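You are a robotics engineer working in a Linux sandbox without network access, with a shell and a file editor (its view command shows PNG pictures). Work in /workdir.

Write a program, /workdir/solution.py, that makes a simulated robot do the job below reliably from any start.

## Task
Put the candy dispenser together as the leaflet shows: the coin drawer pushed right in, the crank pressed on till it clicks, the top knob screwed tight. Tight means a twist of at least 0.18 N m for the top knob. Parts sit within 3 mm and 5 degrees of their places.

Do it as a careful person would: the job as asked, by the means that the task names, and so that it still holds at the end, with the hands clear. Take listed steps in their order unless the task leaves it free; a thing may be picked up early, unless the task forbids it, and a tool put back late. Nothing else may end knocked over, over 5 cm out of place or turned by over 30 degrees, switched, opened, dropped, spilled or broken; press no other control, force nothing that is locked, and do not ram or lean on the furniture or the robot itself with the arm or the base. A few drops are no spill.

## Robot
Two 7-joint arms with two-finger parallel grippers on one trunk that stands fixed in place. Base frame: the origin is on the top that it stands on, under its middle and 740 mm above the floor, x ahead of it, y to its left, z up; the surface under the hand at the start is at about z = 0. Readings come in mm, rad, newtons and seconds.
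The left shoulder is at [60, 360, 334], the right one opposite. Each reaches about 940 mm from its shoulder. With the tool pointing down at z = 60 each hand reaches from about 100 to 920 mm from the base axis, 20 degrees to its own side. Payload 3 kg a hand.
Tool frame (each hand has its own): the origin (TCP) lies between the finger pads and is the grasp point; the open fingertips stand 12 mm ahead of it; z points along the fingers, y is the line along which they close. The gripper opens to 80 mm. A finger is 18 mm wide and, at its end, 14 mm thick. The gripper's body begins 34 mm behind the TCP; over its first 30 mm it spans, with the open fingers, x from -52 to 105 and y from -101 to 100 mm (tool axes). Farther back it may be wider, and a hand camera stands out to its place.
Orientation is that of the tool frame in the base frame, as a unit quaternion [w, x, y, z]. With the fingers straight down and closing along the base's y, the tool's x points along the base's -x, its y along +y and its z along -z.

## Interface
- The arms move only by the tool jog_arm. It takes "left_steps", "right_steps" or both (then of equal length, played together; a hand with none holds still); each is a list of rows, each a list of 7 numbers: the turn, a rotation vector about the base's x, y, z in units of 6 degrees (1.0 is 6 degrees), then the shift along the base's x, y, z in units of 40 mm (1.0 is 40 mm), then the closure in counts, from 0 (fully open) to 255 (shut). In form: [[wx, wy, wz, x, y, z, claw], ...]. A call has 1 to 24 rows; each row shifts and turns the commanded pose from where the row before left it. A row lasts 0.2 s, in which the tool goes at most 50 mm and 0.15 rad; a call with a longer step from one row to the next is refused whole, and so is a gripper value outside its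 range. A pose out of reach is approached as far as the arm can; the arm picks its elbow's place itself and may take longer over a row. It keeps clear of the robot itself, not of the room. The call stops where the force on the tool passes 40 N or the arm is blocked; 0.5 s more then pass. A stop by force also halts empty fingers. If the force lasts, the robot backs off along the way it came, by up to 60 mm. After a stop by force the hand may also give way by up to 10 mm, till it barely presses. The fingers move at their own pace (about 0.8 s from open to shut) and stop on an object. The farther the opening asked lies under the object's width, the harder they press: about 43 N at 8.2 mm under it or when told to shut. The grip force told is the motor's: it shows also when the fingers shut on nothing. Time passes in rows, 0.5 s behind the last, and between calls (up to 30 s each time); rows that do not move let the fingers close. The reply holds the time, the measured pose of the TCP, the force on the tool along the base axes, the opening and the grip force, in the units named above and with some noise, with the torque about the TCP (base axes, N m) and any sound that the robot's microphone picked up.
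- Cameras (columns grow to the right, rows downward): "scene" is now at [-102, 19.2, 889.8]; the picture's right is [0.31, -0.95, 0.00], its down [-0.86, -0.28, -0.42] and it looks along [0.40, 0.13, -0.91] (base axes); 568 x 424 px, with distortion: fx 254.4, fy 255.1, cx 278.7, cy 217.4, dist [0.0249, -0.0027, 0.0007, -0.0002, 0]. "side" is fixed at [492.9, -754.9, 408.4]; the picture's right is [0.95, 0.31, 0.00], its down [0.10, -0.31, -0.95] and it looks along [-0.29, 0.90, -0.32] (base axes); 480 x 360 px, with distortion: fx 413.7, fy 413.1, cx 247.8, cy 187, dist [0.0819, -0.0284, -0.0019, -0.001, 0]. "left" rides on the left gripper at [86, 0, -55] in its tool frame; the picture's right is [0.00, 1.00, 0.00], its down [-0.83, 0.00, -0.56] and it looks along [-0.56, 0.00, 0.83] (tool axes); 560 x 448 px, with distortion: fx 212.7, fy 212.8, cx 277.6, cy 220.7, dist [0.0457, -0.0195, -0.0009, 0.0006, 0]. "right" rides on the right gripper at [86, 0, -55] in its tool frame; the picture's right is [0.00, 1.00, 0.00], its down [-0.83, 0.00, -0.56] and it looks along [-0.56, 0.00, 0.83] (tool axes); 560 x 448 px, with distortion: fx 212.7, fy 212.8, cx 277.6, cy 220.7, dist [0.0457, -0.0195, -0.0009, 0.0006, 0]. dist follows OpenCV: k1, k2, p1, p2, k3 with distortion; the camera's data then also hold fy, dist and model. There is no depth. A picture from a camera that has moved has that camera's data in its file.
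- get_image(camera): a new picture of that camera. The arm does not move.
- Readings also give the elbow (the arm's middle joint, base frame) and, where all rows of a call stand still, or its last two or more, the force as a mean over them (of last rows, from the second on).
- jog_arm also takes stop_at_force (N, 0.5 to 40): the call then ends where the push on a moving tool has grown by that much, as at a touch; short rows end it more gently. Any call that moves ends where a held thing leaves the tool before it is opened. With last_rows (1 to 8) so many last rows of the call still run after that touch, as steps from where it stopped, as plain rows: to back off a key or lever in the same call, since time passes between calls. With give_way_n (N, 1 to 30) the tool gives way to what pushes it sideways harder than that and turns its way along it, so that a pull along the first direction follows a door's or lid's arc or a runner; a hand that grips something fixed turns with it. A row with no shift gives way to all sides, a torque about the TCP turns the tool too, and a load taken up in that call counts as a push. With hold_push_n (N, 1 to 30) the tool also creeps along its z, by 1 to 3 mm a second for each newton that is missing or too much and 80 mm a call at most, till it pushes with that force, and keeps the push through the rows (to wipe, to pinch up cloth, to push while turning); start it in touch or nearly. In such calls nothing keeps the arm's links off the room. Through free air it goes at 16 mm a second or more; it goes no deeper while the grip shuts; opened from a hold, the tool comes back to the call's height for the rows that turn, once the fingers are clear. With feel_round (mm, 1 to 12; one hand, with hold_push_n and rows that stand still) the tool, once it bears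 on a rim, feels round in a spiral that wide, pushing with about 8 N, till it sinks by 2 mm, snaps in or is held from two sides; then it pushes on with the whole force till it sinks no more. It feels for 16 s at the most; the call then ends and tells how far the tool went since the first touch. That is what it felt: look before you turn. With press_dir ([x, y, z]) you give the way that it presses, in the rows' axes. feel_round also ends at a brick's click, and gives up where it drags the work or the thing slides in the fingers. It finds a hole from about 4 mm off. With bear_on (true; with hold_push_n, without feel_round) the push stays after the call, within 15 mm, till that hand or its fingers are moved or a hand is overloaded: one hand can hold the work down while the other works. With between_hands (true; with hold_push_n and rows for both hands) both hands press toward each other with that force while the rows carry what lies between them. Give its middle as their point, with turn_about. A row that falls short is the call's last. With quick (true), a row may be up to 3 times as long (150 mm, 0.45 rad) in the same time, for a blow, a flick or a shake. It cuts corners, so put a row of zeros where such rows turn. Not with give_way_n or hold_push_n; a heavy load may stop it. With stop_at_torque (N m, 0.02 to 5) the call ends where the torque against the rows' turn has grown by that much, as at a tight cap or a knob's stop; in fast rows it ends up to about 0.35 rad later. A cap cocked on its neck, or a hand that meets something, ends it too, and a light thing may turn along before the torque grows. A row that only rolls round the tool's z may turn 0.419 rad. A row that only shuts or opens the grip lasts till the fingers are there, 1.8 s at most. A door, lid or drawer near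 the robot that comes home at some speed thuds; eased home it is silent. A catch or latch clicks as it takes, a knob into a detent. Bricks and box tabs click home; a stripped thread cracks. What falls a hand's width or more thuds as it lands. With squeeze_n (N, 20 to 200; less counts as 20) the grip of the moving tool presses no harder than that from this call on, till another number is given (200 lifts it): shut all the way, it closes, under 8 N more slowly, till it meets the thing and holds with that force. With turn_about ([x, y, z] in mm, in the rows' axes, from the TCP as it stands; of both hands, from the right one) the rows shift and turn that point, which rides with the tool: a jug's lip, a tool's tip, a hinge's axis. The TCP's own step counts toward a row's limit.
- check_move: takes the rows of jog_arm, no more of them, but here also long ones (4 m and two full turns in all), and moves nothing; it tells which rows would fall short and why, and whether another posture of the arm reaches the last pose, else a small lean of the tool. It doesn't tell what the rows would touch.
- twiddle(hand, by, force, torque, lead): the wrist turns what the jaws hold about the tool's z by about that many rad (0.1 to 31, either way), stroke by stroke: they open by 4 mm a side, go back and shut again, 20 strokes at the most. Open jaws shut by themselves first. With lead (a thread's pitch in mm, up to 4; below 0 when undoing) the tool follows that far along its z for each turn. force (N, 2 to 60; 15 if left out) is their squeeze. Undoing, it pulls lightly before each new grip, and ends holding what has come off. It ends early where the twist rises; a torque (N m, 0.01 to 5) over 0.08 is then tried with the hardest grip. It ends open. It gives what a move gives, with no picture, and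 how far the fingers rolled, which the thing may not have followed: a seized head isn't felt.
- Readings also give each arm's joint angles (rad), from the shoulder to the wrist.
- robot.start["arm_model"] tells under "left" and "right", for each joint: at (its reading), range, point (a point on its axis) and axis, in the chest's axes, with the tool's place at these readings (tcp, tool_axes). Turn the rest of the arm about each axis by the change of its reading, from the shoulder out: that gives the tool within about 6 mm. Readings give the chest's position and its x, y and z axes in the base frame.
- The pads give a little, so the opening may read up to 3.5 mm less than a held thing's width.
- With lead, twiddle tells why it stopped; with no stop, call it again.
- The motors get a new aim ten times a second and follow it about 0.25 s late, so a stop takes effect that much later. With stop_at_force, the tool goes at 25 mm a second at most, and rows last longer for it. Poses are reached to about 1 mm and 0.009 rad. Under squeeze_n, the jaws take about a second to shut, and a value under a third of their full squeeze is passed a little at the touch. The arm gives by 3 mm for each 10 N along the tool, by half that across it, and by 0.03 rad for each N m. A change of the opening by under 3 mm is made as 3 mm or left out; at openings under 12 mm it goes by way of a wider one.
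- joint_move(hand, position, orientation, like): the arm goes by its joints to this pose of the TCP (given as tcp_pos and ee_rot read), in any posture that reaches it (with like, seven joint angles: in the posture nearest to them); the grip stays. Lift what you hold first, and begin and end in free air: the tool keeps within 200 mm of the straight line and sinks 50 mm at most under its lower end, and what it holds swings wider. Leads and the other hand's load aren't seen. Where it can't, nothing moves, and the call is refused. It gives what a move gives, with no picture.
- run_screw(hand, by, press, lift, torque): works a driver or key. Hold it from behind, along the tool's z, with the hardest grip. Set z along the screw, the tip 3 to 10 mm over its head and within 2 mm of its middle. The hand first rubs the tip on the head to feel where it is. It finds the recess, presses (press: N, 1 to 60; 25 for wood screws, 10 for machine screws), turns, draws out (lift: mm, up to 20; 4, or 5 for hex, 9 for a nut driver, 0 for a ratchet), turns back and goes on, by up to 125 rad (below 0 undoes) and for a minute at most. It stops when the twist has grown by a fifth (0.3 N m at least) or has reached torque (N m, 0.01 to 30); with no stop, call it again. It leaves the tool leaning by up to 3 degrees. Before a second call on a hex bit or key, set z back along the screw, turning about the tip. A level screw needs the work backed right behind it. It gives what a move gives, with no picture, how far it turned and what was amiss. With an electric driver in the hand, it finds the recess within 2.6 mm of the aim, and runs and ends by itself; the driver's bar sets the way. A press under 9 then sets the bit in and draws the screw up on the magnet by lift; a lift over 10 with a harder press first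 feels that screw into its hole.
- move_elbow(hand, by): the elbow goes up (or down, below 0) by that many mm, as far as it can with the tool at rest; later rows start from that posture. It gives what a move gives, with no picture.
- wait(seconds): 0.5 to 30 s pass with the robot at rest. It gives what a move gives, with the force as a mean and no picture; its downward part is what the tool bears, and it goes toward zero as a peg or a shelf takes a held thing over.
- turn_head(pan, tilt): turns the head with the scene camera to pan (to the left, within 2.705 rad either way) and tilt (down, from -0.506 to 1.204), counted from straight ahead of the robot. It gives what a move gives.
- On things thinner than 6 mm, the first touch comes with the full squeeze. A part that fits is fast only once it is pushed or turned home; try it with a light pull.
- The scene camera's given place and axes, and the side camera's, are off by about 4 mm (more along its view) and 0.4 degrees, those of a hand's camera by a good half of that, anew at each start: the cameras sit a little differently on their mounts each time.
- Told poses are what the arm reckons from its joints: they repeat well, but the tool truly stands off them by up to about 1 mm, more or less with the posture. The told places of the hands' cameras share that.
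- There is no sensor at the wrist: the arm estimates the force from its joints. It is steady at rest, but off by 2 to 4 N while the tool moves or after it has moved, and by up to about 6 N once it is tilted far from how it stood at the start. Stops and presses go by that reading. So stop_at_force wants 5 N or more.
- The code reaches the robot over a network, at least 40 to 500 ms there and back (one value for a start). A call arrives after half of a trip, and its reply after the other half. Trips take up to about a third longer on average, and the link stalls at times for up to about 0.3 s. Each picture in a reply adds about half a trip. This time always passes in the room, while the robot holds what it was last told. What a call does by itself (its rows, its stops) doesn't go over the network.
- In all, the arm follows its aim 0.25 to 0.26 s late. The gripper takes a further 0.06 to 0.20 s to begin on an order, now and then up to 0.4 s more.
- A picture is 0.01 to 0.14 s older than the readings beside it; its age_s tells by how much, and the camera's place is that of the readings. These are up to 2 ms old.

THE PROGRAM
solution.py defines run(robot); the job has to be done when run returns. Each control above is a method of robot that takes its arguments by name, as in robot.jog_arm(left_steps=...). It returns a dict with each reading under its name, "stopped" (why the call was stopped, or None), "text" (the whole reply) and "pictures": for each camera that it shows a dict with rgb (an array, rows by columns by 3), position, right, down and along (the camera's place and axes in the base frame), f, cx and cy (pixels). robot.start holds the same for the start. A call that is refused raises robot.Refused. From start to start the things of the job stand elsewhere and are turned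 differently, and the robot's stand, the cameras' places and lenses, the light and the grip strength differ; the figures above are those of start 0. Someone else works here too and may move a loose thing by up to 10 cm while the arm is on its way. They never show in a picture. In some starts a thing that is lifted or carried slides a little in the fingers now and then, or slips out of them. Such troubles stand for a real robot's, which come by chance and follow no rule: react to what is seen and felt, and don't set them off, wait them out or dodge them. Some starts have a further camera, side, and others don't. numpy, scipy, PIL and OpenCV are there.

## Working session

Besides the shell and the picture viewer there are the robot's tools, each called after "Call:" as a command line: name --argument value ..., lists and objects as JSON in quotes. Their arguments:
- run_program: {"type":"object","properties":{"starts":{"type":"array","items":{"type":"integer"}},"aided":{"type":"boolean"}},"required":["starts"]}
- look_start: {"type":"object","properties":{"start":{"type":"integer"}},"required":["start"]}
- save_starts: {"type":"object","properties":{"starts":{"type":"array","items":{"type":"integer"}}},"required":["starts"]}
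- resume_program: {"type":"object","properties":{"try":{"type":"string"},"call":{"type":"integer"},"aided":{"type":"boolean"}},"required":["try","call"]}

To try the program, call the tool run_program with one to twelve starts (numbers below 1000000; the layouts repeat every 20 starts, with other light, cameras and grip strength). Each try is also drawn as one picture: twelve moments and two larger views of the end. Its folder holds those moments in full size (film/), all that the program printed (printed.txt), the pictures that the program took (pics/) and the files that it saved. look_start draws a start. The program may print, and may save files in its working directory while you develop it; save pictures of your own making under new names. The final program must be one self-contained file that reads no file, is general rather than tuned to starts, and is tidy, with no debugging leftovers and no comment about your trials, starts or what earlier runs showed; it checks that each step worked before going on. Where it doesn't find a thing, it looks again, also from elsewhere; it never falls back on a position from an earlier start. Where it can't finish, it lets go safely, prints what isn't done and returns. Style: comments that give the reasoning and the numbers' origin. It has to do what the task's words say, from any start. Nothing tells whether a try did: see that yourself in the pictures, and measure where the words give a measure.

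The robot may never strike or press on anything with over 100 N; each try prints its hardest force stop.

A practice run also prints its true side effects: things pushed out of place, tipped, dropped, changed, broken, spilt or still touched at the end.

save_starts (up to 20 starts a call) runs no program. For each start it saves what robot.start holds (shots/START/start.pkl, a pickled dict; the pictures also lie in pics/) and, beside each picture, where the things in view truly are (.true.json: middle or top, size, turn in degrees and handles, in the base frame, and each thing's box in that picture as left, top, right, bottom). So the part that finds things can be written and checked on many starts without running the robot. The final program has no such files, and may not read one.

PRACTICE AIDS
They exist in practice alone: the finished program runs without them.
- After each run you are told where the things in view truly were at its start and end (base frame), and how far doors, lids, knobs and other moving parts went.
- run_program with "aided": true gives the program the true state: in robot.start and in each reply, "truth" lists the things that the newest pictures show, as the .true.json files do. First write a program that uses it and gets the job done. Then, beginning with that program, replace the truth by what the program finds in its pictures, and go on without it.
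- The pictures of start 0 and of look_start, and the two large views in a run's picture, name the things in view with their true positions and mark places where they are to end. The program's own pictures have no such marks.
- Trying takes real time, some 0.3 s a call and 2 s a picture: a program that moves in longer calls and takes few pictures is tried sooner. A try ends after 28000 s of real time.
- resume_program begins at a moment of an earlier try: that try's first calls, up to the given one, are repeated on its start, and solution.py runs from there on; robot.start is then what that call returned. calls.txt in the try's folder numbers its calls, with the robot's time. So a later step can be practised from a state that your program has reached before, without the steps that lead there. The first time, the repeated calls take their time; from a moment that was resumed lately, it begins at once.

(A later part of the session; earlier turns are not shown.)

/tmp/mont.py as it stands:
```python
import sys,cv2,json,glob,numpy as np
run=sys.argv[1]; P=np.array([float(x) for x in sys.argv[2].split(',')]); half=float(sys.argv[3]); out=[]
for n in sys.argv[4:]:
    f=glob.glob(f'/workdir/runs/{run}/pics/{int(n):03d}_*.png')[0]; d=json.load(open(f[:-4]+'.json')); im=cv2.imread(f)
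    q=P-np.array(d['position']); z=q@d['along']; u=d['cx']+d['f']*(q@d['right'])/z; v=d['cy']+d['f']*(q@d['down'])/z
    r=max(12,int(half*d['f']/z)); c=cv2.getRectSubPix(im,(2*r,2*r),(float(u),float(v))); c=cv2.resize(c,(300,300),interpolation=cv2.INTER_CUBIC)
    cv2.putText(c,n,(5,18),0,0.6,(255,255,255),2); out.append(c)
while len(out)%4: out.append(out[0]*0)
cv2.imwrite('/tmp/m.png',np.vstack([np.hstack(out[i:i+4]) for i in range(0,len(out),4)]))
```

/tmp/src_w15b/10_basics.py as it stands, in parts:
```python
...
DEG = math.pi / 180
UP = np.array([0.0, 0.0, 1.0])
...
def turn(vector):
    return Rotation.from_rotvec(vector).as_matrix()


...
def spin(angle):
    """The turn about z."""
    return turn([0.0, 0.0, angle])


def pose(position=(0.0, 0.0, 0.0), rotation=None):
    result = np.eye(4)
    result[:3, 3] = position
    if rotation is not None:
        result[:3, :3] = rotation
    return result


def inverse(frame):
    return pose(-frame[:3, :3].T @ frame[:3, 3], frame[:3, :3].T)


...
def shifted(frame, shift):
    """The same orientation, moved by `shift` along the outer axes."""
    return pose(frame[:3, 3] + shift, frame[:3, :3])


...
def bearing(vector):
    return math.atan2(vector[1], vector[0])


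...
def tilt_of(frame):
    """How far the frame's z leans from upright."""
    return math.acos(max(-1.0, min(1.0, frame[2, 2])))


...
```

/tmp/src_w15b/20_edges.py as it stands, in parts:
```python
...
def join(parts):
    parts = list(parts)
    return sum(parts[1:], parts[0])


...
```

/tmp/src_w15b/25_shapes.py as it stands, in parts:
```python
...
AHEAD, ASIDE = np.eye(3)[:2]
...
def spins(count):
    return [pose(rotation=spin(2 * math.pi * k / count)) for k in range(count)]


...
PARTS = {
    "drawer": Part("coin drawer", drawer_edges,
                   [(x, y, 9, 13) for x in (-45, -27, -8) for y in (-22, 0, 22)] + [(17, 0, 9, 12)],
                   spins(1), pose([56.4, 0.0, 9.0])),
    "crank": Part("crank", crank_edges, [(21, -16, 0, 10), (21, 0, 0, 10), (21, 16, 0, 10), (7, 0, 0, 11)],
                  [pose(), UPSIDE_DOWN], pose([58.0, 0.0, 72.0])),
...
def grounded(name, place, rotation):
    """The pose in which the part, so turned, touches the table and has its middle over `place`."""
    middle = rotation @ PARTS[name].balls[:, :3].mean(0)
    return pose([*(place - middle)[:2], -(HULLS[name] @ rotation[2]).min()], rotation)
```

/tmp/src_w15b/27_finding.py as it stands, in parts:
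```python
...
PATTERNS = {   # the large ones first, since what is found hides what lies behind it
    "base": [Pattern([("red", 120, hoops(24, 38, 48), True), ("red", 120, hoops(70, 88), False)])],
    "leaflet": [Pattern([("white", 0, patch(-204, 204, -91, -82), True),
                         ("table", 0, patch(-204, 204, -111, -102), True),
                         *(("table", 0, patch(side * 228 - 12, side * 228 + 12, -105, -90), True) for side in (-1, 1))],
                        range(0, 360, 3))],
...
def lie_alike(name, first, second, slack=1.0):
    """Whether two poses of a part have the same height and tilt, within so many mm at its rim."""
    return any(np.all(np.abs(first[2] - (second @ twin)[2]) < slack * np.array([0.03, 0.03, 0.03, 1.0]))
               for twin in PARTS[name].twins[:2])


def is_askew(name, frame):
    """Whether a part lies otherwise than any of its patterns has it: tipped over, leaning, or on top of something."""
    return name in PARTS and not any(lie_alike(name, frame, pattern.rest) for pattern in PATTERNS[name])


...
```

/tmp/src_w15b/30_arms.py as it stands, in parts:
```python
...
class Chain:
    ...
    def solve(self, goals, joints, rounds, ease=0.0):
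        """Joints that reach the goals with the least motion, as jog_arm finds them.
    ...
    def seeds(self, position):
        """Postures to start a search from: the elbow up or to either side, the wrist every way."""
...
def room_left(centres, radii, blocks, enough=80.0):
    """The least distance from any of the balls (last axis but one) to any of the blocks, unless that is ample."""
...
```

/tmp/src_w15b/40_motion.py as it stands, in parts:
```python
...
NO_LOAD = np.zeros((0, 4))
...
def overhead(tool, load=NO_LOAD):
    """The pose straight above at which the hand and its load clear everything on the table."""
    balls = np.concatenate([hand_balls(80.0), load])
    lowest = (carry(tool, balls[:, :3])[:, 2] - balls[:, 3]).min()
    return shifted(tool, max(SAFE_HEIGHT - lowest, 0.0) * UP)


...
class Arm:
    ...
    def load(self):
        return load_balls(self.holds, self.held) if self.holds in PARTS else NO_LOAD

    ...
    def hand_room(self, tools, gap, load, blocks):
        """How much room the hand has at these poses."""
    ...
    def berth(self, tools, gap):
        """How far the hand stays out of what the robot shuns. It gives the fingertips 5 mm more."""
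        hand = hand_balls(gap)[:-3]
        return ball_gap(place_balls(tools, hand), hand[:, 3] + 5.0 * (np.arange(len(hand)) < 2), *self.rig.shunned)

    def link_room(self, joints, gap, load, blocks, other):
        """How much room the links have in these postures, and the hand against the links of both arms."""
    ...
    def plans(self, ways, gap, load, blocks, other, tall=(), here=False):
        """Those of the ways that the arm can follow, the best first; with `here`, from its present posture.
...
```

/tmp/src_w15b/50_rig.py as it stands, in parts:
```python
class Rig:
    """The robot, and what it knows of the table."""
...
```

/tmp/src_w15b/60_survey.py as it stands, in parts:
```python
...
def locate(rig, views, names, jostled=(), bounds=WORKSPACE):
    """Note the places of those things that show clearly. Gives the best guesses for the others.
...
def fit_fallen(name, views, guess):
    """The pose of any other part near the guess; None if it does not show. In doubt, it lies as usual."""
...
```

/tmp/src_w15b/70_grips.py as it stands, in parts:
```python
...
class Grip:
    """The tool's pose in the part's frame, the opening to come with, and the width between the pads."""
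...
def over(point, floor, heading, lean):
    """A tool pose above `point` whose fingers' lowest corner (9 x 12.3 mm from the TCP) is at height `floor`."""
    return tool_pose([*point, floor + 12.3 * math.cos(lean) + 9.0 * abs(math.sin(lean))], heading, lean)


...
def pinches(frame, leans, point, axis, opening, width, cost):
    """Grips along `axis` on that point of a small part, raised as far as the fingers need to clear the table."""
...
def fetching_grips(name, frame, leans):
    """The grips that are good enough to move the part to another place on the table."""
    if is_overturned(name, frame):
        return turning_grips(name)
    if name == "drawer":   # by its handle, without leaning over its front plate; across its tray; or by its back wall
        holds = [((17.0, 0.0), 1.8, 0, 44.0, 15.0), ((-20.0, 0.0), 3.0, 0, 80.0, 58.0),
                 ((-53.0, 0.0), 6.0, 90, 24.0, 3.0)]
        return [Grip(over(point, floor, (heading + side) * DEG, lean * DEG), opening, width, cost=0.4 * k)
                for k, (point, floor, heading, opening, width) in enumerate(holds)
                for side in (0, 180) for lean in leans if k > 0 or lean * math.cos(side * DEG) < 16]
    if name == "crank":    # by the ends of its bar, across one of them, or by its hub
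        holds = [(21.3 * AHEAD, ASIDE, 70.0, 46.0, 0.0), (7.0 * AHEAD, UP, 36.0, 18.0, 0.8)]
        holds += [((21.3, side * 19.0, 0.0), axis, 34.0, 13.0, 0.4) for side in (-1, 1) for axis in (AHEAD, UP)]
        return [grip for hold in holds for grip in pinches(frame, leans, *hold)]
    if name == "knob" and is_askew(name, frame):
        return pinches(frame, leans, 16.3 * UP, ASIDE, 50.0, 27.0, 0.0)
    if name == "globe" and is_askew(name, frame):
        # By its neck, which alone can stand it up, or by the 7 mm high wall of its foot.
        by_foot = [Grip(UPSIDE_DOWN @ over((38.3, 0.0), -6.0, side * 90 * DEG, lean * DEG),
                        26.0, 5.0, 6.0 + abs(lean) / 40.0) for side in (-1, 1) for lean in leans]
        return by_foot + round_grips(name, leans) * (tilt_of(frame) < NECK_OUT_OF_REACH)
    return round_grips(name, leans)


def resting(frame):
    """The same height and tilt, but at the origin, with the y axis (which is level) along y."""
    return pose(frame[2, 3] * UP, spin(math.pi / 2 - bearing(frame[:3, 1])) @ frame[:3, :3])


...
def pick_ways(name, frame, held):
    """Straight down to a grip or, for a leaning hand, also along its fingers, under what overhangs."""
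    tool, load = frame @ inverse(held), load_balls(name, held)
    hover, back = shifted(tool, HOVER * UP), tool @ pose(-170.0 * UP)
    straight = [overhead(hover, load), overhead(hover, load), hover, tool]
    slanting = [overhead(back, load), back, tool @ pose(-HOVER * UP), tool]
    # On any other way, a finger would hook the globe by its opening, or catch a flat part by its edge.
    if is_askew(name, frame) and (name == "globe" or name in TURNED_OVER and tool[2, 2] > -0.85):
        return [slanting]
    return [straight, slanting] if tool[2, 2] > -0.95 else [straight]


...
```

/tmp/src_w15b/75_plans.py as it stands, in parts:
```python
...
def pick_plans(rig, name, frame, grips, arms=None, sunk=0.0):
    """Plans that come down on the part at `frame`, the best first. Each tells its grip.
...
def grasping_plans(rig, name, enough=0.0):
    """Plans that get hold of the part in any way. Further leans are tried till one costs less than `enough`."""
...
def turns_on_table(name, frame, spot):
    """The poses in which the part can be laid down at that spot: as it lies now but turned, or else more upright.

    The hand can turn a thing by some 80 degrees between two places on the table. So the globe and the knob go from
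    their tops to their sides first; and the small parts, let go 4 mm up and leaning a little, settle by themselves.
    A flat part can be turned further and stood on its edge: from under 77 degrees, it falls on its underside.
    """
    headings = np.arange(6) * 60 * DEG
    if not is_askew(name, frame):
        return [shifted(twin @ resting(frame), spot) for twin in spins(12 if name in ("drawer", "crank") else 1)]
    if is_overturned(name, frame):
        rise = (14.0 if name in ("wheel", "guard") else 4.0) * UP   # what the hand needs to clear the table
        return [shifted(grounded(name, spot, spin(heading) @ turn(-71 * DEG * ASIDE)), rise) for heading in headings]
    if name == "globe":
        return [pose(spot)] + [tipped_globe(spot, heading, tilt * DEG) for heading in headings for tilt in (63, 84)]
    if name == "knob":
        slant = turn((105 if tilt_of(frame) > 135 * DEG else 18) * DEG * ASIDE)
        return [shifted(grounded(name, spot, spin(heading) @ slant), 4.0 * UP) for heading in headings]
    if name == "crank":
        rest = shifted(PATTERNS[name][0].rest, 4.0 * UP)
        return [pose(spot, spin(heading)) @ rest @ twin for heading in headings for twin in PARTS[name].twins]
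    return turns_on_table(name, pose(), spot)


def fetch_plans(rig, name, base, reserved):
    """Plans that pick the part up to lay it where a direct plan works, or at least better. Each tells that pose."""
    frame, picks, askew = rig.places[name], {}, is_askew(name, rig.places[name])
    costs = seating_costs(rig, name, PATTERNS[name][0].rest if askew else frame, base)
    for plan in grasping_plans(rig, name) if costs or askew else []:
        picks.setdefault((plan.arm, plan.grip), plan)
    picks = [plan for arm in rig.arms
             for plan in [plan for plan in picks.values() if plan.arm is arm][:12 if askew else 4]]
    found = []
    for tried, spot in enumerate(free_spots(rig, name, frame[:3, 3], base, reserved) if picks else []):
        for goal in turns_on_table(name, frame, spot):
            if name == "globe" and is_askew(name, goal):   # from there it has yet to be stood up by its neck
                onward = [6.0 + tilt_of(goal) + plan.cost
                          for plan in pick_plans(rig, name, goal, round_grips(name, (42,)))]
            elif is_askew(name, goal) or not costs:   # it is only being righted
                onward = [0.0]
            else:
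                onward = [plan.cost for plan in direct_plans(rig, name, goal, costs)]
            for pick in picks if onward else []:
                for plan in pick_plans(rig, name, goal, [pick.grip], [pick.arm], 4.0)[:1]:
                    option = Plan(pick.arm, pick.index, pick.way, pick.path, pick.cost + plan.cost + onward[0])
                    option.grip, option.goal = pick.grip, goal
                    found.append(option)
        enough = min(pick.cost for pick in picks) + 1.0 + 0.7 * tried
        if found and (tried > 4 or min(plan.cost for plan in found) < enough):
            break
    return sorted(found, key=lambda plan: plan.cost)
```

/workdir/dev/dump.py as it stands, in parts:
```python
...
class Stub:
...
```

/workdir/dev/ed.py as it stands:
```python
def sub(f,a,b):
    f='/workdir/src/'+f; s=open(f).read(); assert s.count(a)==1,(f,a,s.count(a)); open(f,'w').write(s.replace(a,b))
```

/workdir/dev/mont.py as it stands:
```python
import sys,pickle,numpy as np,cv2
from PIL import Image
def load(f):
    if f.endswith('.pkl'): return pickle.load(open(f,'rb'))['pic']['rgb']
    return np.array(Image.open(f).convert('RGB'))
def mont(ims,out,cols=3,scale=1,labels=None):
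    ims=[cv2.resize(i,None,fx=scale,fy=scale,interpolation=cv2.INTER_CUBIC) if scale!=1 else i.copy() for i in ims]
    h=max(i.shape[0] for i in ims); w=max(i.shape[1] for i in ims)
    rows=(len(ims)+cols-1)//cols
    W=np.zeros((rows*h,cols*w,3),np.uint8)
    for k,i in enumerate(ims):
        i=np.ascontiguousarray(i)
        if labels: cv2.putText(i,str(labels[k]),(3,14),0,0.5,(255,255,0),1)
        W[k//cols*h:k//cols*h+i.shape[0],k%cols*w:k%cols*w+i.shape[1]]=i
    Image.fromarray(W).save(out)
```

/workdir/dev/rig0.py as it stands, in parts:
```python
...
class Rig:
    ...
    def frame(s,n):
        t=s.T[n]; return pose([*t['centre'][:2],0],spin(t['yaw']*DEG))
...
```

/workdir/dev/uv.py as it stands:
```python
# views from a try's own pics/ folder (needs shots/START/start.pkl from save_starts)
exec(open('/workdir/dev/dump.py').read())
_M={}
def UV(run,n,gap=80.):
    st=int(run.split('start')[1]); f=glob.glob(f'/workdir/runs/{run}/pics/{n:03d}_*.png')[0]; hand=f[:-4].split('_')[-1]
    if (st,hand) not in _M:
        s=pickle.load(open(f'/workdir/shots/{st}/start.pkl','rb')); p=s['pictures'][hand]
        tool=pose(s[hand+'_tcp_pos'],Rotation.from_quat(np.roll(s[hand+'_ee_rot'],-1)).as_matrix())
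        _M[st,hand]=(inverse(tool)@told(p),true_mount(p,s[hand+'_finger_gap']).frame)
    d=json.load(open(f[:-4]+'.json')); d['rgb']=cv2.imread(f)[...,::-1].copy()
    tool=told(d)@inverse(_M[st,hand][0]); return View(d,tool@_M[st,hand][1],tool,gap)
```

View /workdir/runs/069_start184/film.png

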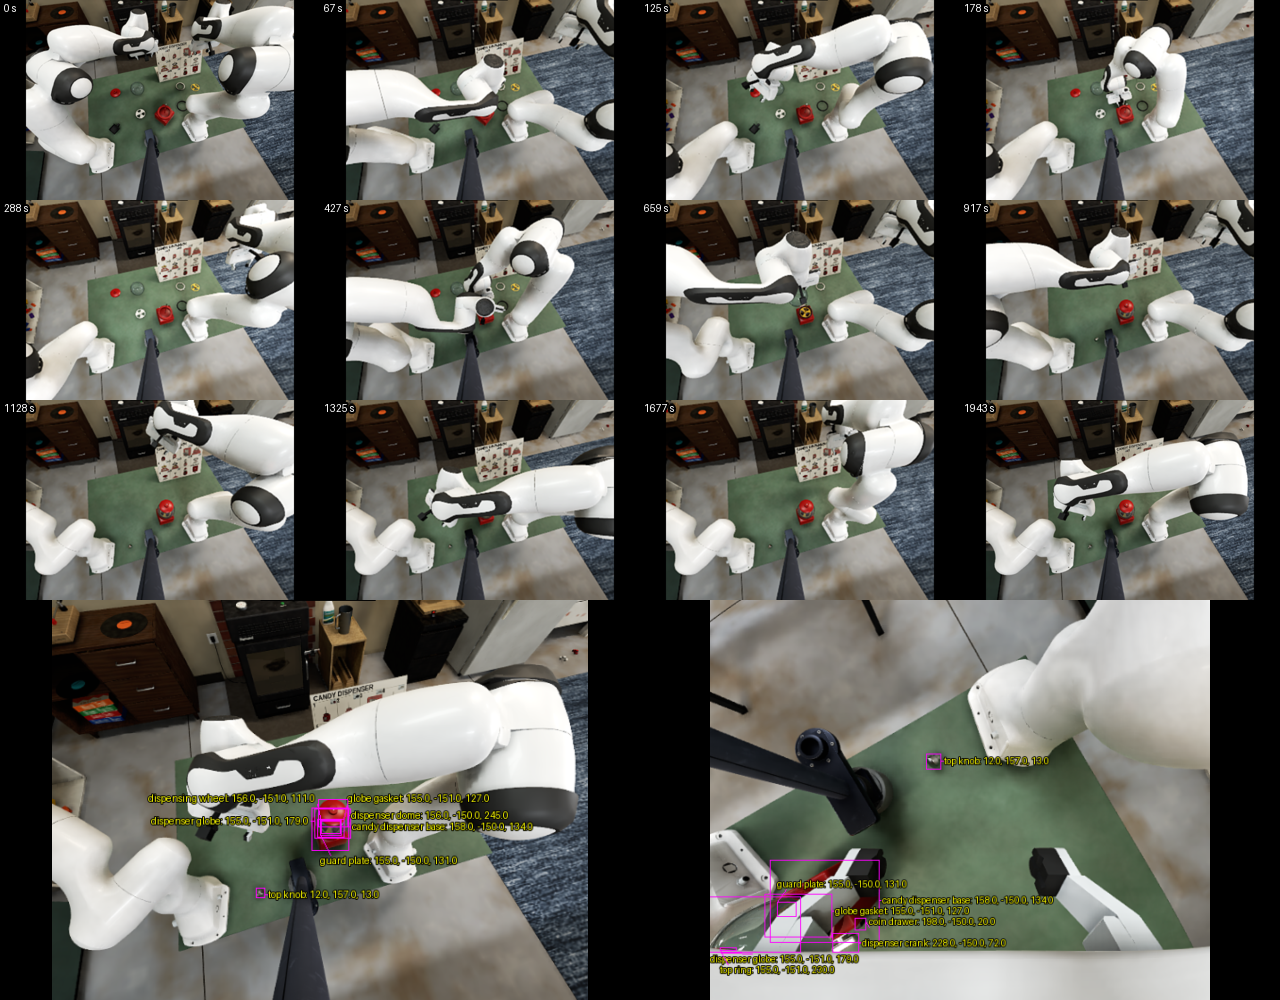

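```bash
cd /workdir && cat dev/dump.py; cat dev/mkres.py dev/res.py; cat dev/log.py | head -80
```

```text
exec(open('/workdir/dev/vis.py').read())
import time
def log(*a,**k): print(*a)
class Stub:
    class Refused(Exception): pass
def load(f):
    d=pickle.load(open('/workdir/runs/'+f+'.pkl','rb')); r=Stub(); r.start=d['start']; g=Rig(r); g.reply=d['reply']
    for k in('places','built','missing','table','setbacks'): setattr(g,k,d[k])
    for a,m in zip(g.arms,d['arms']): a.__dict__.update(m)
    return g,d['plan']
# usage: mkres.py RUN VIEW [until] [pushed] [prep code]   -> writes dev/state.py
import sys,pickle,glob,numpy as np
run,view=sys.argv[1],int(sys.argv[2]); until=sys.argv[3] if len(sys.argv)>3 else None
pushed=len(sys.argv)>4 and sys.argv[4]=='1'; prep=sys.argv[5] if len(sys.argv)>5 else 'pass'
d=pickle.load(open('/workdir/runs/%s/v%03d.pkl'%(run,view),'rb')); mounts={}
for f in sorted(glob.glob('/workdir/runs/%s/v*.pkl'%run)):
    e=pickle.load(open(f,'rb'))
    n=e.get('arm') or ('right' if e['other'][0][0][1]>0 else 'left')
    mounts[n]=(np.linalg.inv(e['tool'])@e['camera']).tolist()
st=dict(table=d['table'].tolist(),places={k:v.tolist() for k,v in d['places'].items()},built=d['built'],mounts=mounts,held=None if d['held'] is None else d['held'].tolist(),holds=d['holds'])
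open('/workdir/dev/state.py','w').write('\nSTATE=%r\nUNTIL=%r\nPUSHED=%r\ndef PREP(rig):\n    %s\n'%(st,until,pushed,prep))
print(d['built'],list(d['places']),d['holds'],list(mounts))

# resume helper: rebuild the rig's knowledge from a saved view, and go on with the steps from there
def restore(robot,run_dir,view,mounts=None):
    rig=Rig(robot); d=STATE
    rig.table=np.array(d['table'],np.float32); rig.places={k:np.array(v) for k,v in d['places'].items()}; rig.built=list(d['built'])
    for a in rig.arms: a.mount=np.array(d['mounts'][a.name])
    return rig
def run(robot):
    rig=restore(robot,None,None)
    PREP(rig)
    steps=[("placing the base", place_base)] if 'drawer' not in rig.built else []
    for name, part in PARTS.items():
        steps.append((f"putting on the {part.title}", lambda rig, name=name: put_on(rig, name)))
        if name == "drawer" and not PUSHED: steps.append(("pushing the drawer home", push_drawer))
        if name==UNTIL!='knob': break
    else: steps.append(("tightening the knob", tighten_knob))
    for t,s in steps:
        log('STEP',t); persist(rig,s)
    log('END')


import pickle,time
np.set_printoptions(precision=1,suppress=True,linewidth=200)
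NAMES={'candy dispenser base':'base','coin drawer':'drawer','dispenser crank':'crank','dispensing wheel':'wheel','guard plate':'guard','globe gasket':'gasket','dispenser globe':'globe','top ring':'ring','dispenser dome':'dome','top knob':'knob','leaflet':'leaflet'}
MID=dict(base=[3,0,134],drawer=[-14,0,11],crank=[14,0,0],wheel=[0,0,11],guard=[0,0,9],gasket=[0,0,4.7],globe=[0,0,52.5],ring=[0,0,5.5],dome=[0,0,14],knob=[0,0,13],leaflet=[0,0,133])
_S=dict(T={},n=0,rig=None,t0=time.process_time(),stamp={})
def log(*a,at=None,dump=None):
    g=_S['rig']
    if dump is not None:
        _S['d']=_S.get('d',0)+1; a=a+('[d%02d]'%_S['d'],)
        pickle.dump(dict(reply={k:v for k,v in g.reply.items() if k not in('pictures',)},start={k:v for k,v in g.robot.start.items() if k!='pictures'},places=g.places,built=g.built,missing=g.missing,table=g.table,setbacks=g.setbacks,
          arms=[{k:getattr(m,k) for k in('holds','held','width','came_from','way_back','barred','mount','claw')} for m in g.arms],plan=(dump.arm.name,dump.way,dump.path) if dump!=1 else None),open('d%02d.pkl'%_S['d'],'wb'))
    s=' '.join('%.2f'%x if isinstance(x,(float,np.floating)) else str(x) for x in a)
    if at and at[1] is not None and at[0] in _S['T']:
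        n,F=at; t=_S['T'][n]; d=np.array(t['centre'])-carry(F,MID[n])
        s+=' | true-est %s'%d
        if n in('base','drawer','crank','wheel','guard'): s+=' yaw %.0f'%(wrap(t['yaw']*DEG-(90*DEG if n in('base','drawer','crank') else 0)-bearing(F[:3,1])+90*DEG,(120 if n in('wheel','guard') else 180 if n=='crank' else 360)*DEG)/DEG)
        if _S['stamp'][n]!=_S['n']: s+=' (old)'
    s='%4.0f/%3.0f v%d '%(g.reply.get('clock',0) if g else 0,time.process_time()-_S['t0'],_S['n'])+s
    open('log.txt','a').write(s+'\n')
    if a[0] in ('SETBACK','END','AFTER','TRUTH'): print(s[:150],flush=True)
def _take(r):
    for t in r.get('truth',[]): _S['T'][NAMES[t['name']]]=t; _S['stamp'][NAMES[t['name']]]=_S['n']
_init=Rig.__init__
def _i(s,robot): _init(s,robot); _S['rig']=s; _take(robot.start)
Rig.__init__=_i
def _picture(s,cam):
    r=s.robot.get_image(camera=cam); _S['n']+=1; _take(r); return r['pictures'][cam]
Rig.picture=_picture
_call=Rig.call
def _c(s,name,**k):
    try: _call(s,name,**k)
    finally:
        with open('full.txt','a') as f:
            h=k.get('hand') or ('left' if 'left_steps' in k else 'right'); r=s.reply
            rows=k.get(h+'_steps'); o={a:b for a,b in k.items() if not a.endswith('_steps') and a not in('like','orientation','position','hand')}
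            f.write('%.1f v%d %s %s %s %s | pos %s F %s M %s gap %s | %s\n'%(r.get('clock',0),_S['n'],name,h,'' if rows is None else '%d rows d=%s claw %.0f'%(len(rows),np.sum(rows,0)[3:6]*40,rows[-1][6]),o or '',r.get(h+'_tcp_pos'),r.get(h+'_wrist_force'),r.get(h+'_moment'),r.get(h+'_finger_gap'),r.get('stopped') or ''))
        if s.reply.get('truth'): _take(s.reply)
        for l in s.reply['text'].split('\n'):
            if l.startswith('heard') or 'felt' in l or ('stopped' in l and 'as much as was asked' not in l and 'twist' not in l): log('   >',l[:200])
Rig.call=_c
_look=Arm.look
def _l(s):
    v=_look(s); g=s.rig
    pickle.dump(dict(arm=s.name,rgb=v.rgb,f=v.focal[0],fy=v.focal[1],cx=v.centre[0],cy=v.centre[1],dist=v.dist,camera=v.camera,tool=v.tool,gap=v.gap,holds=s.holds,held=s.held,places=dict(g.places),built=list(g.built),T={k:t for k,t in _S['T'].items() if _S['stamp'][k]==_S['n']},other=s.other.balls(),table=g.table),open('v%03d.pkl'%_S['n'],'wb'))
    return v
Arm.look=_l
_cf=Arm.can_follow
def _can(s,goals):
    rb=s.rig.robot; poses=[s.tool,*goals]
    rows=[s.row(e[:3,3]-b[:3,3],turn_vector(e[:3,:3]@b[:3,:3].T)) for b,e in zip(poses,poses[1:])]
    t=rb.check_move(**{f"{s.name}_steps":rows})['text']; ok="would fall short" not in t
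    if not ok: log('   > check',s.name,goals[-1][:3,3],'head %.0f lean %.0f'%(bearing(goals[-1][:3,0])/DEG,math.asin(goals[-1][2,0])/DEG),s.joints,t.replace('\n',' ')[:330])
    return ok
Arm.can_follow=_can
```

```bash
cd /workdir && cat > /tmp/t184.py <<'E'
exec(open('/workdir/dev/uv.py').read())
s=pickle.load(open('/workdir/shots/184/start.pkl','rb')); r=Stub(); r.start=s; g=Rig(r)
tr=json.load(open(glob.glob('/workdir/shots/184/pics/*scene.true.json')[0]))
print([ (t['name'],t.get('centre'),t.get('yaw')) for t in (tr if isinstance(tr,list) else tr['things'])])
print([a.chain.points[0] for a in g.arms])
g.table=np.array([[-95,-600],[705,-600],[705,600],[-95,600]],np.float32)
g.places=dict(base=pose([156,-150,0.]),leaflet=pose([560,0,0.],spin(-90*DEG)),knob=pose([12,157,0.]))
g.built=[n for n in PARTS if n!='knob']
for sb in (0,4,8):
    g.setbacks=sb
    for leans in ((0,), (-27, -14, 15, 30, 42, 51), (-32, -21, -7, 7, 22, 36, 46)):
        p=pick_plans(g,'knob',g.places['knob'],fetching_grips('knob',g.places['knob'],leans))
        print(sb,leans,[(x.arm.name,round(x.cost,1),round(bearing(x.way[-1][:3,0])/DEG),round(math.asin(x.way[-1][2,0])/DEG)) for x in p[:8]])
E
python3 /tmp/t184.py
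```

```text
[('candy dispenser base', [160.0, -149.0, 134.0], 34.0), ('dispensing wheel', [238.0, 32.0, 11.0], 132.0), ('guard plate', [354.0, -512.0, 9.0], 179.0), ('globe gasket', [210.0, -329.0, 5.0], 95.0), ('dispenser globe', [459.0, 7.0, 53.0], 1.0), ('top ring', [398.0, -381.0, 6.0], 2.0), ('dispenser dome', [497.0, 208.0, 14.0], 88.0), ('coin drawer', [177.0, 244.0, 11.0], 37.0), ('dispenser crank', [167.0, -604.0, 9.0], 148.0), ('top knob', [109.0, -455.0, 13.0], -147.0), ('leaflet', [594.0, -420.0, 133.0], -90.0)]
[array([ 60. , 360. , 333.9]), array([  60. , -360. ,  333.9])]
0 (0,) []
0 (-27, -14, 15, 30, 42, 51) []
0 (-32, -21, -7, 7, 22, 36, 46) [('right', np.float64(3.7), -45, -21)]
4 (0,) []
4 (-27, -14, 15, 30, 42, 51) []
4 (-32, -21, -7, 7, 22, 36, 46) [('right', np.float64(3.7), -45, -21)]
8 (0,) []
8 (-27, -14, 15, 30, 42, 51) []
8 (-32, -21, -7, 7, 22, 36, 46) [('right', np.float64(3.7), -45, -21)]
```

```bash
cd /workdir && cat >> /tmp/t184.py <<'E'
g.places['leaflet']=pose([594,-420,0.],spin(-90*DEG))
print(len(PARTS['knob'].twins))
g.setbacks=0
blocks=g.blocks(('knob',))
for arm in g.arms:
  print(arm.name)
  for lean in (-33,-27,-14,0,15,30,42,51):
    line=''
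    for h in range(0,360,15):
        tool=g.places['knob']@over((0,0),8.0,h*DEG,lean*DEG)
        hr=arm.hand_room(tool[None],56.,NO_LOAD,blocks)[0]; b=arm.berth(tool[None],56.)[0]
        if hr<0: line+='  H'; continue
        if b<-2: line+='  B'; continue
        other=(arm.other.chain.points[1][None],np.array([75.]))
        j,e,f=arm.chain.solve(tool,arm.chain.seeds(tool[:3,3]),30,ease=0.15)
        sl=np.minimum(j-arm.chain.low,arm.chain.high-j).min(1)
        ok=(e<0.01)&(sl>0.06)&(f>0.07)
        if not ok.any(): line+='  r'; continue
        lr=arm.link_room(j[ok],56.,NO_LOAD,blocks,other)
        if lr.max()<0: line+='  L'; continue
        n=len(pick_plans(g,'knob',g.places['knob']@pose(rotation=spin(h*DEG)),[Grip(over((0,0),8.0,0,lean*DEG),56.,27.)],[arm])) if 0 else 0
        ways=pick_ways('knob',g.places['knob'],inverse(over((0,0),8.0,h*DEG,lean*DEG)))
        ps=arm.plans(ways,56.,NO_LOAD,blocks,other)
        line+='  +' if ps else '  w'
    print('%4d'%lean,line)
print('    ',''.join('%3d'%(h//15) for h in range(0,360,15)))
E
python3 /tmp/t184.py | tail -22
```

```text
8 (-27, -14, 15, 30, 42, 51) []
8 (-32, -21, -7, 7, 22, 36, 46) [('right', np.float64(3.7), -45, -21)]
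24
left
 -33   H  H  H  r  H  H  H  H  H  H  H  H  H  H  H  H  H  H  H  H  H  w  H  H
 -27   H  H  H  r  H  H  H  H  H  L  H  H  H  H  w  L  H  H  H  H  H  w  H  H
 -14   w  H  L  w  H  H  H  H  H  w  w  H  H  r  L  L  H  H  H  H  L  w  w  H
   0   H  w  w  w  w  B  w  w  L  w  w  w  H  w  w  w  w  w  w  w  w  w  w  w
  15   H  r  L  L  L  L  L  L  L  L  w  H  w  H  w  w  w  w  w  w  w  L  L  H
  30   H  H  H  H  H  H  H  H  H  w  H  H  H  H  H  w  r  H  H  H  r  B  H  H
  42   H  H  H  H  H  H  H  H  H  H  H  H  H  H  H  H  H  H  H  H  H  H  H  H
  51   H  H  H  H  H  H  H  H  H  H  H  H  B  H  H  H  H  H  H  H  H  H  H  H
right
 -33   H  H  H  w  H  H  H  H  H  H  H  H  H  H  H  H  H  H  H  H  H  w  H  H
 -27   H  H  H  w  H  H  H  H  H  w  H  H  H  H  L  L  H  H  H  H  H  L  H  H
 -14   L  H  +  +  H  H  H  H  H  L  L  H  H  L  L  L  H  H  H  H  w  w  w  H
   0   H  L  L  L  L  B  L  L  L  L  L  L  H  L  L  L  L  L  L  L  L  L  L  L
  15   H  L  L  L  L  L  w  w  w  w  w  H  L  H  +  +  w  w  w  +  w  L  L  H
  30   H  H  H  H  H  H  H  H  H  w  H  H  H  H  H  w  L  H  H  H  w  B  H  H
  42   H  H  H  H  H  H  H  H  H  H  H  H  H  H  H  H  H  H  H  H  H  H  H  H
  51   H  H  H  H  H  H  H  H  H  H  H  H  B  H  H  H  H  H  H  H  H  H  H  H
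       0  1  2  3  4  5  6  7  8  9 10 11 12 13 14 15 16 17 18 19 20 21 22 23
```

```bash
cd /workdir && cat > /tmp/t184b.py <<'E'
exec(open('/workdir/dev/uv.py').read())
s=pickle.load(open('/workdir/shots/184/start.pkl','rb')); r=Stub(); r.start=s; g=Rig(r)
run='069_start184'
ns=sorted(int(os.path.basename(f)[:3]) for f in glob.glob(f'runs/{run}/pics/*.png'))
ns=[n for n in ns if n>0][:4]; print(ns)
vs=[UV(run,n) for n in ns]
print(locate(g,vs,list(PATTERNS)))
print(g.table,g.places['leaflet'])
g.places={k:g.places[k] for k in('base','leaflet')}
g.places['base']=pose([156,-150,0.],spin(0*DEG))
g.built=[n for n in PARTS if n!='knob']
print(locate(g,[UV(run,761)],['knob']), g.places.get('knob'))
f=fit_fallen('knob',[UV(run,769),UV(run,775)],g.places['knob']); print(f,tilt_of(f)/DEG)
g.places['knob']=f
g.setbacks=3
t=time.time()
p=grasping_plans(g,'knob');print([(x.arm.name,round(x.cost,1),round(bearing(x.way[-1][:3,0])/DEG),round(math.asin(x.way[-1][2,0])/DEG)) for x in p[:8]],time.time()-t)
p=fetch_plans(g,'knob',g.places['base'],());print([(x.arm.name,round(x.cost,1),round(bearing(x.way[-1][:3,0])/DEG),round(math.asin(x.way[-1][2,0])/DEG)) for x in p[:8]],time.time()-t)
E
python3 /tmp/t184b.py | tail -32; python3 /tmp/mont.py 069_start184 12,157,10 40 769 775 746 752
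```

```text
find wheel 0.9083257913589478
find gasket 0.9258813261985779
find drawer 0.807823657989502
find ring 0.9606480002403259
find globe 0.6516605615615845
find knob 0.7068144679069519
find crank 0.798883318901062
{}
[[ 702.  447.]
 [ 132.  447.]
 [ -60.  267.]
 [ -60. -735.]
 [ -54. -747.]
 [ 480. -747.]
 [ 534. -714.]
 [ 675. -207.]
 [ 702.  -96.]] [[  -0.    1.    0.  591.]
 [  -1.   -0.    0. -426.]
 [   0.    0.    1.    0.]
 [   0.    0.    0.    1.]]
find knob 0.7512087821960449
{} [[  1.   0.   0.   9.]
 [  0.   1.   0. 159.]
 [  0.   0.   1.   0.]
 [  0.   0.   0.   1.]]
fallen knob 2 0.2396101535358532 [(0.78, 65), (0.77, 65), (0.7, 65), (0.69, 65), (0.59, 65), (0.57, 90)]
[[  0.17   0.91   0.38   6.7 ]
 [ -0.37   0.41  -0.83 166.35]
 [ -0.91   0.     0.41   7.95]
 [  0.     0.     0.     1.  ]] 66.00000000040585
[] 0.5490844249725342
[] 1.5049583911895752
```

View /tmp/m.png

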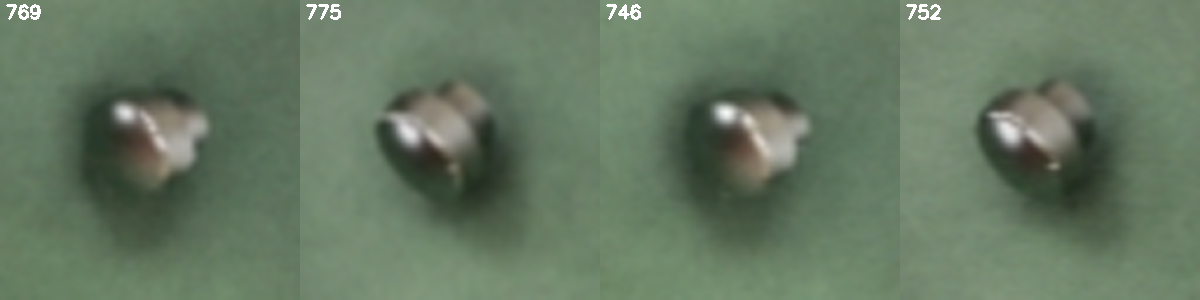

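```bash
cd /workdir && grep -n -i "knob" src/25_shapes.py src/27_finding.py; sed -n '/^def grounded/,/^$/p;/^def is_askew/,/^$/p;/^def is_overturned/,/^$/p;/^def lie_alike/,/^$/p' src/2*.py; sed -n '/^def knob_edges/,/^$/p;/^def gasket_edges/,/^$/p;/^def ring_edges/,/^$/p;/^def globe_edges/,/^$/p;/^def guard_edges/,/^$/p;/^def base_edges/,/^$/p;/^class Part/,/^}/p' src/25_shapes.py; nproc
```

```text
src/25_shapes.py:19:KNOB_DRUMS = ((13.2, 11.1, 21.6), (8.7, 0.0, 11.1))                # head and stem: radius, bottom and top
src/25_shapes.py:161:def clear_of_knob(edges, eye):
src/25_shapes.py:163:                               for radius, bottom, top in KNOB_DRUMS], 0))
src/25_shapes.py:166:def raised_knob_edges(eye, up):
src/25_shapes.py:169:    return clear_of_knob(join(rims).facing(eye), eye)
src/25_shapes.py:172:def knob_edges(eye, up):
src/25_shapes.py:174:    rims = raised_knob_edges(eye, up)
src/25_shapes.py:178:                       radius, 2 * math.pi, eye, up) for radius, bottom, top in KNOB_DRUMS)
src/25_shapes.py:179:    return rims.only(((seen > 0) & (2 * seen * (rims.faces @ up) > sight @ up)).any(1)) + clear_of_knob(sides, eye)
src/25_shapes.py:222:    "knob": Part("top knob", knob_edges, [(0, 0, 13, 16)], spins(24), pose(259.0 * UP), raised_knob_edges),
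src/25_shapes.py:231:             knob=rim_points((8.7, 0.0), (13.2, 11.1), (13.2, 21.6), (0.0, 25.0)))
src/27_finding.py:107:    "knob": [Pattern([("grey", 22, hoops(3, 7, 10), True), *quarters("table", 22, hoops(20, 23, 27))])],
src/27_finding.py:129:             globe=0.25, knob=0.58, crank=0.58)
def grounded(name, place, rotation):
    """The pose in which the part, so turned, touches the table and has its middle over `place`."""
    middle = rotation @ PARTS[name].balls[:, :3].mean(0)
    return pose([*(place - middle)[:2], -(HULLS[name] @ rotation[2]).min()], rotation)

def lie_alike(name, first, second, slack=1.0):
    """Whether two poses of a part have the same height and tilt, within so many mm at its rim."""
    return any(np.all(np.abs(first[2] - (second @ twin)[2]) < slack * np.array([0.03, 0.03, 0.03, 1.0]))
               for twin in PARTS[name].twins[:2])

def is_askew(name, frame):
    """Whether a part lies otherwise than any of its patterns has it: tipped over, leaning, or on top of something."""
    return name in PARTS and not any(lie_alike(name, frame, pattern.rest) for pattern in PATTERNS[name])

def is_overturned(name, frame):
    return name in TURNED_OVER and tilt_of(frame) > 150 * DEG

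def base_edges(eye, up):
    return square_edges(eye, up) + front_edges(eye, up)

def guard_edges(eye, up):
    return spoked_edges(eye, YELLOW, 2.4, 41.5 * DEG, 17.9)

def gasket_edges(eye, up):
    return join(circle(radius, z, DARK, crease=False, inner=radius < 45, top=z > 0)
                for radius in (40.9, 48.1) for z in (0.0, 9.4)).facing(eye)

def globe_edges(eye, up):
    """Clear plastic shows a dark outline, and pale rings where its neck and its foot are seen end on."""
    rings = [circle(radius, z, LIGHT, inner=inner)
             for radius, z, inner in ((32.8, 105.0, False), (30.4, 105.0, True), (43.9, 9.2, False), (37.0, 9.2, True))]
    return join([sphere_edges(eye, up), *rings])

def ring_edges(eye, up):
    return (circle(40.7, 10.6, METAL) + circle(34.5, 11.0, METAL, inner=True)).facing(eye)

def knob_edges(eye, up):
    """Close to the table, its chrome shows only where it mirrors the room."""
    rims = raised_knob_edges(eye, up)
    sight = unit(eye - rims.point)[:, None]
    seen = (rims.faces * sight).sum(2)
    sides = join(sheen(line((bottom + 1.0) * UP, (top - 1.5) * UP, AHEAD, ASIDE, GREY, crease=False, step=1.5),
                       radius, 2 * math.pi, eye, up) for radius, bottom, top in KNOB_DRUMS)
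    return rims.only(((seen > 0) & (2 * seen * (rims.faces @ up) > sight @ up)).any(1)) + clear_of_knob(sides, eye)

class Part:
    """`balls` cover it, `twins` are the turns that leave it the same, `seat` is its pose on the base."""

    def __init__(self, title, edges, balls, twins, seat, raised_edges=None):
        self.title, self.edges, self.twins, self.seat = title, edges, twins, seat
        self.balls = np.array(balls, float)
        self.raised_edges = raised_edges or edges   # those that show once it is off the table


# In the order of the leaflet. It shows the wheel and the guard with a window to the side.
PARTS = {
    "drawer": Part("coin drawer", drawer_edges,
                   [(x, y, 9, 13) for x in (-45, -27, -8) for y in (-22, 0, 22)] + [(17, 0, 9, 12)],
                   spins(1), pose([56.4, 0.0, 9.0])),
    "crank": Part("crank", crank_edges, [(21, -16, 0, 10), (21, 0, 0, 10), (21, 16, 0, 10), (7, 0, 0, 11)],
                  [pose(), UPSIDE_DOWN], pose([58.0, 0.0, 72.0])),
    "wheel": Part("dispensing wheel", wheel_edges, hoop_balls(30, 5, 11) + [(0, 0, 11, 15)],
                  spins(3), pose(100.0 * UP, spin(90 * DEG))),
    "guard": Part("guard plate", guard_edges, hoop_balls(30, 2, 11) + [(0, 0, 9, 14)],
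                  spins(3), pose(122.0 * UP, spin(90 * DEG))),
    "gasket": Part("globe gasket", gasket_edges, hoop_balls(41, 5, 9), spins(24), pose(122.0 * UP)),
    "globe": Part("globe", globe_edges, [(*GLOBE_MIDDLE, GLOBE_RADIUS)], spins(24), pose(126.5 * UP)),
    "ring": Part("top ring", ring_edges, hoop_balls(35, 5, 8), spins(24), pose(224.5 * UP)),
    "dome": Part("dome", dome_edges, hoop_balls(34, 5, 12) + [(0, 0, 14, 18)], spins(24), pose(231.0 * UP)),
    "knob": Part("top knob", knob_edges, [(0, 0, 13, 16)], spins(24), pose(259.0 * UP), raised_knob_edges),
}
2
```

```bash
cd /workdir && cat > /tmp/cov.py <<'E'
exec(open('/workdir/dev/dump.py').read())
def log(*a,**k): pass
s=pickle.load(open('/workdir/shots/184/start.pkl','rb')); r=Stub(); r.start=s; g=Rig(r)
g.table=np.array([[-95,-750],[705,-750],[705,750],[-95,750]],np.float32)
g.places=dict(base=pose([420,-200,0.]),leaflet=pose([600,-620,0.],spin(-90*DEG)))
name=sys.argv[1]; g.setbacks=int(sys.argv[2])
g.built=list(PARTS)[:list(PARTS).index(name)]
xs=range(-70,200,40); ys=range(70,620,45)
print('     '+''.join('%4d'%y for y in ys))
for x in xs:
    line=''
    for y in ys:
        if room_left(np.array([[x,y,10.]]),np.array([dict(knob=14,globe=60).get(name,42.)]),g.fixed)<0: line+='   #'; continue
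        n=0
        for h in ((10,55,100,145) if name=='knob' and sys.argv[3]=='1' else (10,)):
            g.places[name]=grounded(name,np.array([x,y,0.]),spin(h*DEG)@turn(66*DEG*ASIDE)) if sys.argv[3]=='1' else pose([x,y,0.])
            n+=bool(grasping_plans(g,name))
        line+='%4d'%n
    print('%4d '%x+line,flush=True)
E
time python3 /tmp/cov.py knob 4 1
```

```text
       70 115 160 205 250 295 340 385 430 475 520 565 610
 -70    0   1   2   1   0   #   #   #   #   1   3   4   4
 -30    0   1   1   1   0   #   #   #   #   1   3   4   4
  10    #   1   1   1   0   #   #   #   #   1   2   4   4
  50    1   3   1   2   0   #   #   #   #   2   2   4   4
  90    2   3   3   2   0   #   #   #   #   2   3   4   4
 130    4   4   4   2   2   0   #   #   0   3   3   4   4
 170    4   4   4   4   3   2   0   0   2   3   4   4   4
real	1m57.710s
user	1m56.335s
sys	0m1.503s
```

```bash
cd /workdir && cat > /tmp/e1.py <<'E'
exec(open('/workdir/dev/ed.py').read())
sub('src/70_grips.py','''    if name == "knob" and is_askew(name, frame):
        return pinches(frame, leans, 16.3 * UP, ASIDE, 50.0, 27.0, 0.0)
''','''    if name == "knob" and is_askew(name, frame):
        # Across its head, to stand it up. It is nearly a ball, so any other way will do to get it out of a corner.
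        axes = [frame[2, :3] * 0.0 + frame[:3, :3].T @ spin(angle * DEG) @ frame[:3, 1] for angle in range(30, 180, 30)]
        return (pinches(frame, leans, 16.3 * UP, ASIDE, 50.0, 27.0, 0.0)
                + [grip for axis in axes for grip in pinches(frame, leans, 12.5 * UP, axis, 50.0, 28.0, 4.5)])
''')
sub('src/70_grips.py','frame[2, :3] * 0.0 + ','')
sub('src/70_grips.py','''    return [straight, slanting] if tool[2, 2] > -0.95 else [straight]
''','''    # Between the robot's mast and its shoulders there is little room overhead, so the hand may also come in low.
    before = shifted(hover, [240.0 - hover[0, 3], 0.0, 40.0])
    from_ahead = [overhead(before, load), before, hover, tool]
    return [straight] + [slanting] * bool(tool[2, 2] > -0.95) + [from_ahead] * bool(hover[0, 3] < 130.0)
''')
sub('src/75_plans.py','''        return [shifted(grounded(name, spot, spin(heading) @ slant), 4.0 * UP) for heading in headings]
''','''        return ([shifted(grounded(name, spot, spin(heading) @ slant), 4.0 * UP) for heading in headings]
                + [shifted(twin @ resting(frame), spot) for twin in spins(4)])
''')
sub('src/75_plans.py','''            elif is_askew(name, goal) or not costs:   # it is only being righted
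                onward = [0.0]
''','''            elif is_askew(name, goal) or not costs:   # it is only being righted, or brought to where it can be
                onward = [6.0 * (askew and lie_alike(name, goal, frame))]
''')
E
python3 /tmp/e1.py; time python3 /tmp/cov.py knob 4 1 & python3 /tmp/t184b.py | tail -2; wait
```

```text
       70 115 160 205 250 295 340 385 430 475 520 565 610
 -70    0   1   2   1   0   #   #   #   #   1   3   4   4
 -30    0   1   1   1   0   #   #   #   #   1   3   4   4
[] 0.6176774501800537
[] 1.7310540676116943
  10    #   1   1   1   0   #   #   #   #   1   2   4   4
  50    1   3   1   2   0   #   #   #   #   2   2   4   4
  90    2   3   3   2   0   #   #   #   #   2   3   4   4
 130    4   4   4   2   2   0   #   #   0   3   3   4   4
 170    4   4   4   4   3   2   0   0   2   3   4   4   4Traceback (most recent call last):
  File "/tmp/e1.py", line 2, in <module>
    sub('src/70_grips.py','''    if name == "knob" and is_askew(name, frame):
    ~~~^^^^^^^^^^^^^^^^^^^^^^^^^^^^^^^^^^^^^^^^^^^^^^^^^^^^^^^^^^^^^^^^^^^^^^
            return pinches(frame, leans, 16.3 * UP, ASIDE, 50.0, 27.0, 0.0)
            ^^^^^^^^^^^^^^^^^^^^^^^^^^^^^^^^^^^^^^^^^^^^^^^^^^^^^^^^^^^^^^^
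    ...<4 lines>...
                    + [grip for axis in axes for grip in pinches(frame, leans, 12.5 * UP, axis, 50.0, 28.0, 4.5)])
                    ^^^^^^^^^^^^^^^^^^^^^^^^^^^^^^^^^^^^^^^^^^^^^^^^^^^^^^^^^^^^^^^^^^^^^^^^^^^^^^^^^^^^^^^^^^^^^^
    ''')
    ^^^^
  File "<string>", line 2, in sub
FileNotFoundError: [Errno 2] No such file or directory: '/workdir/src/src/70_grips.py'

real	1m55.147s
user	1m53.531s
sys	0m1.328s
```

```bash
cd /workdir && sed -i "s#'src/#'#" /tmp/e1.py && python3 /tmp/e1.py && python3 /tmp/t184b.py | tail -2 && time python3 /tmp/cov.py knob 4 1
```

```text
[('right', np.float64(3.9), -66, 15), ('right', np.float64(6.0), -126, 15), ('right', np.float64(6.3), -126, 15), ('right', 7.3, 30, -13), ('right', np.float64(7.8), -96, 15), ('right', 8.2, -150, 16), ('right', 8.2, -150, 16), ('right', 9.6, 24, -14)] 2.4785726070404053
[('right', np.float64(10.0), -66, 15), ('right', np.float64(10.0), -66, 15), ('right', np.float64(10.0), -66, 15), ('right', np.float64(10.0), -66, 15), ('right', np.float64(10.0), -66, 15), ('right', np.float64(10.0), -66, 15), ('right', np.float64(10.0), -66, 15), ('right', np.float64(10.0), -66, 15)] 32.01563215255737
       70 115 160 205 250 295 340 385 430 475 520 565 610
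 -70    2   4   4   4   4   #   #   #   #   4   4   4   4
 -30    0   4   4   4   0   #   #   #   #   4   4   4   4
  10    #   4   4   4   0   #   #   #   #   4   4   4   4
  50    4   4   4   4   0   #   #   #   #   4   4   4   4
Still running in the background as job /tmp/bash_jobs.1000/fb19f3066537 (pid 19144).
```

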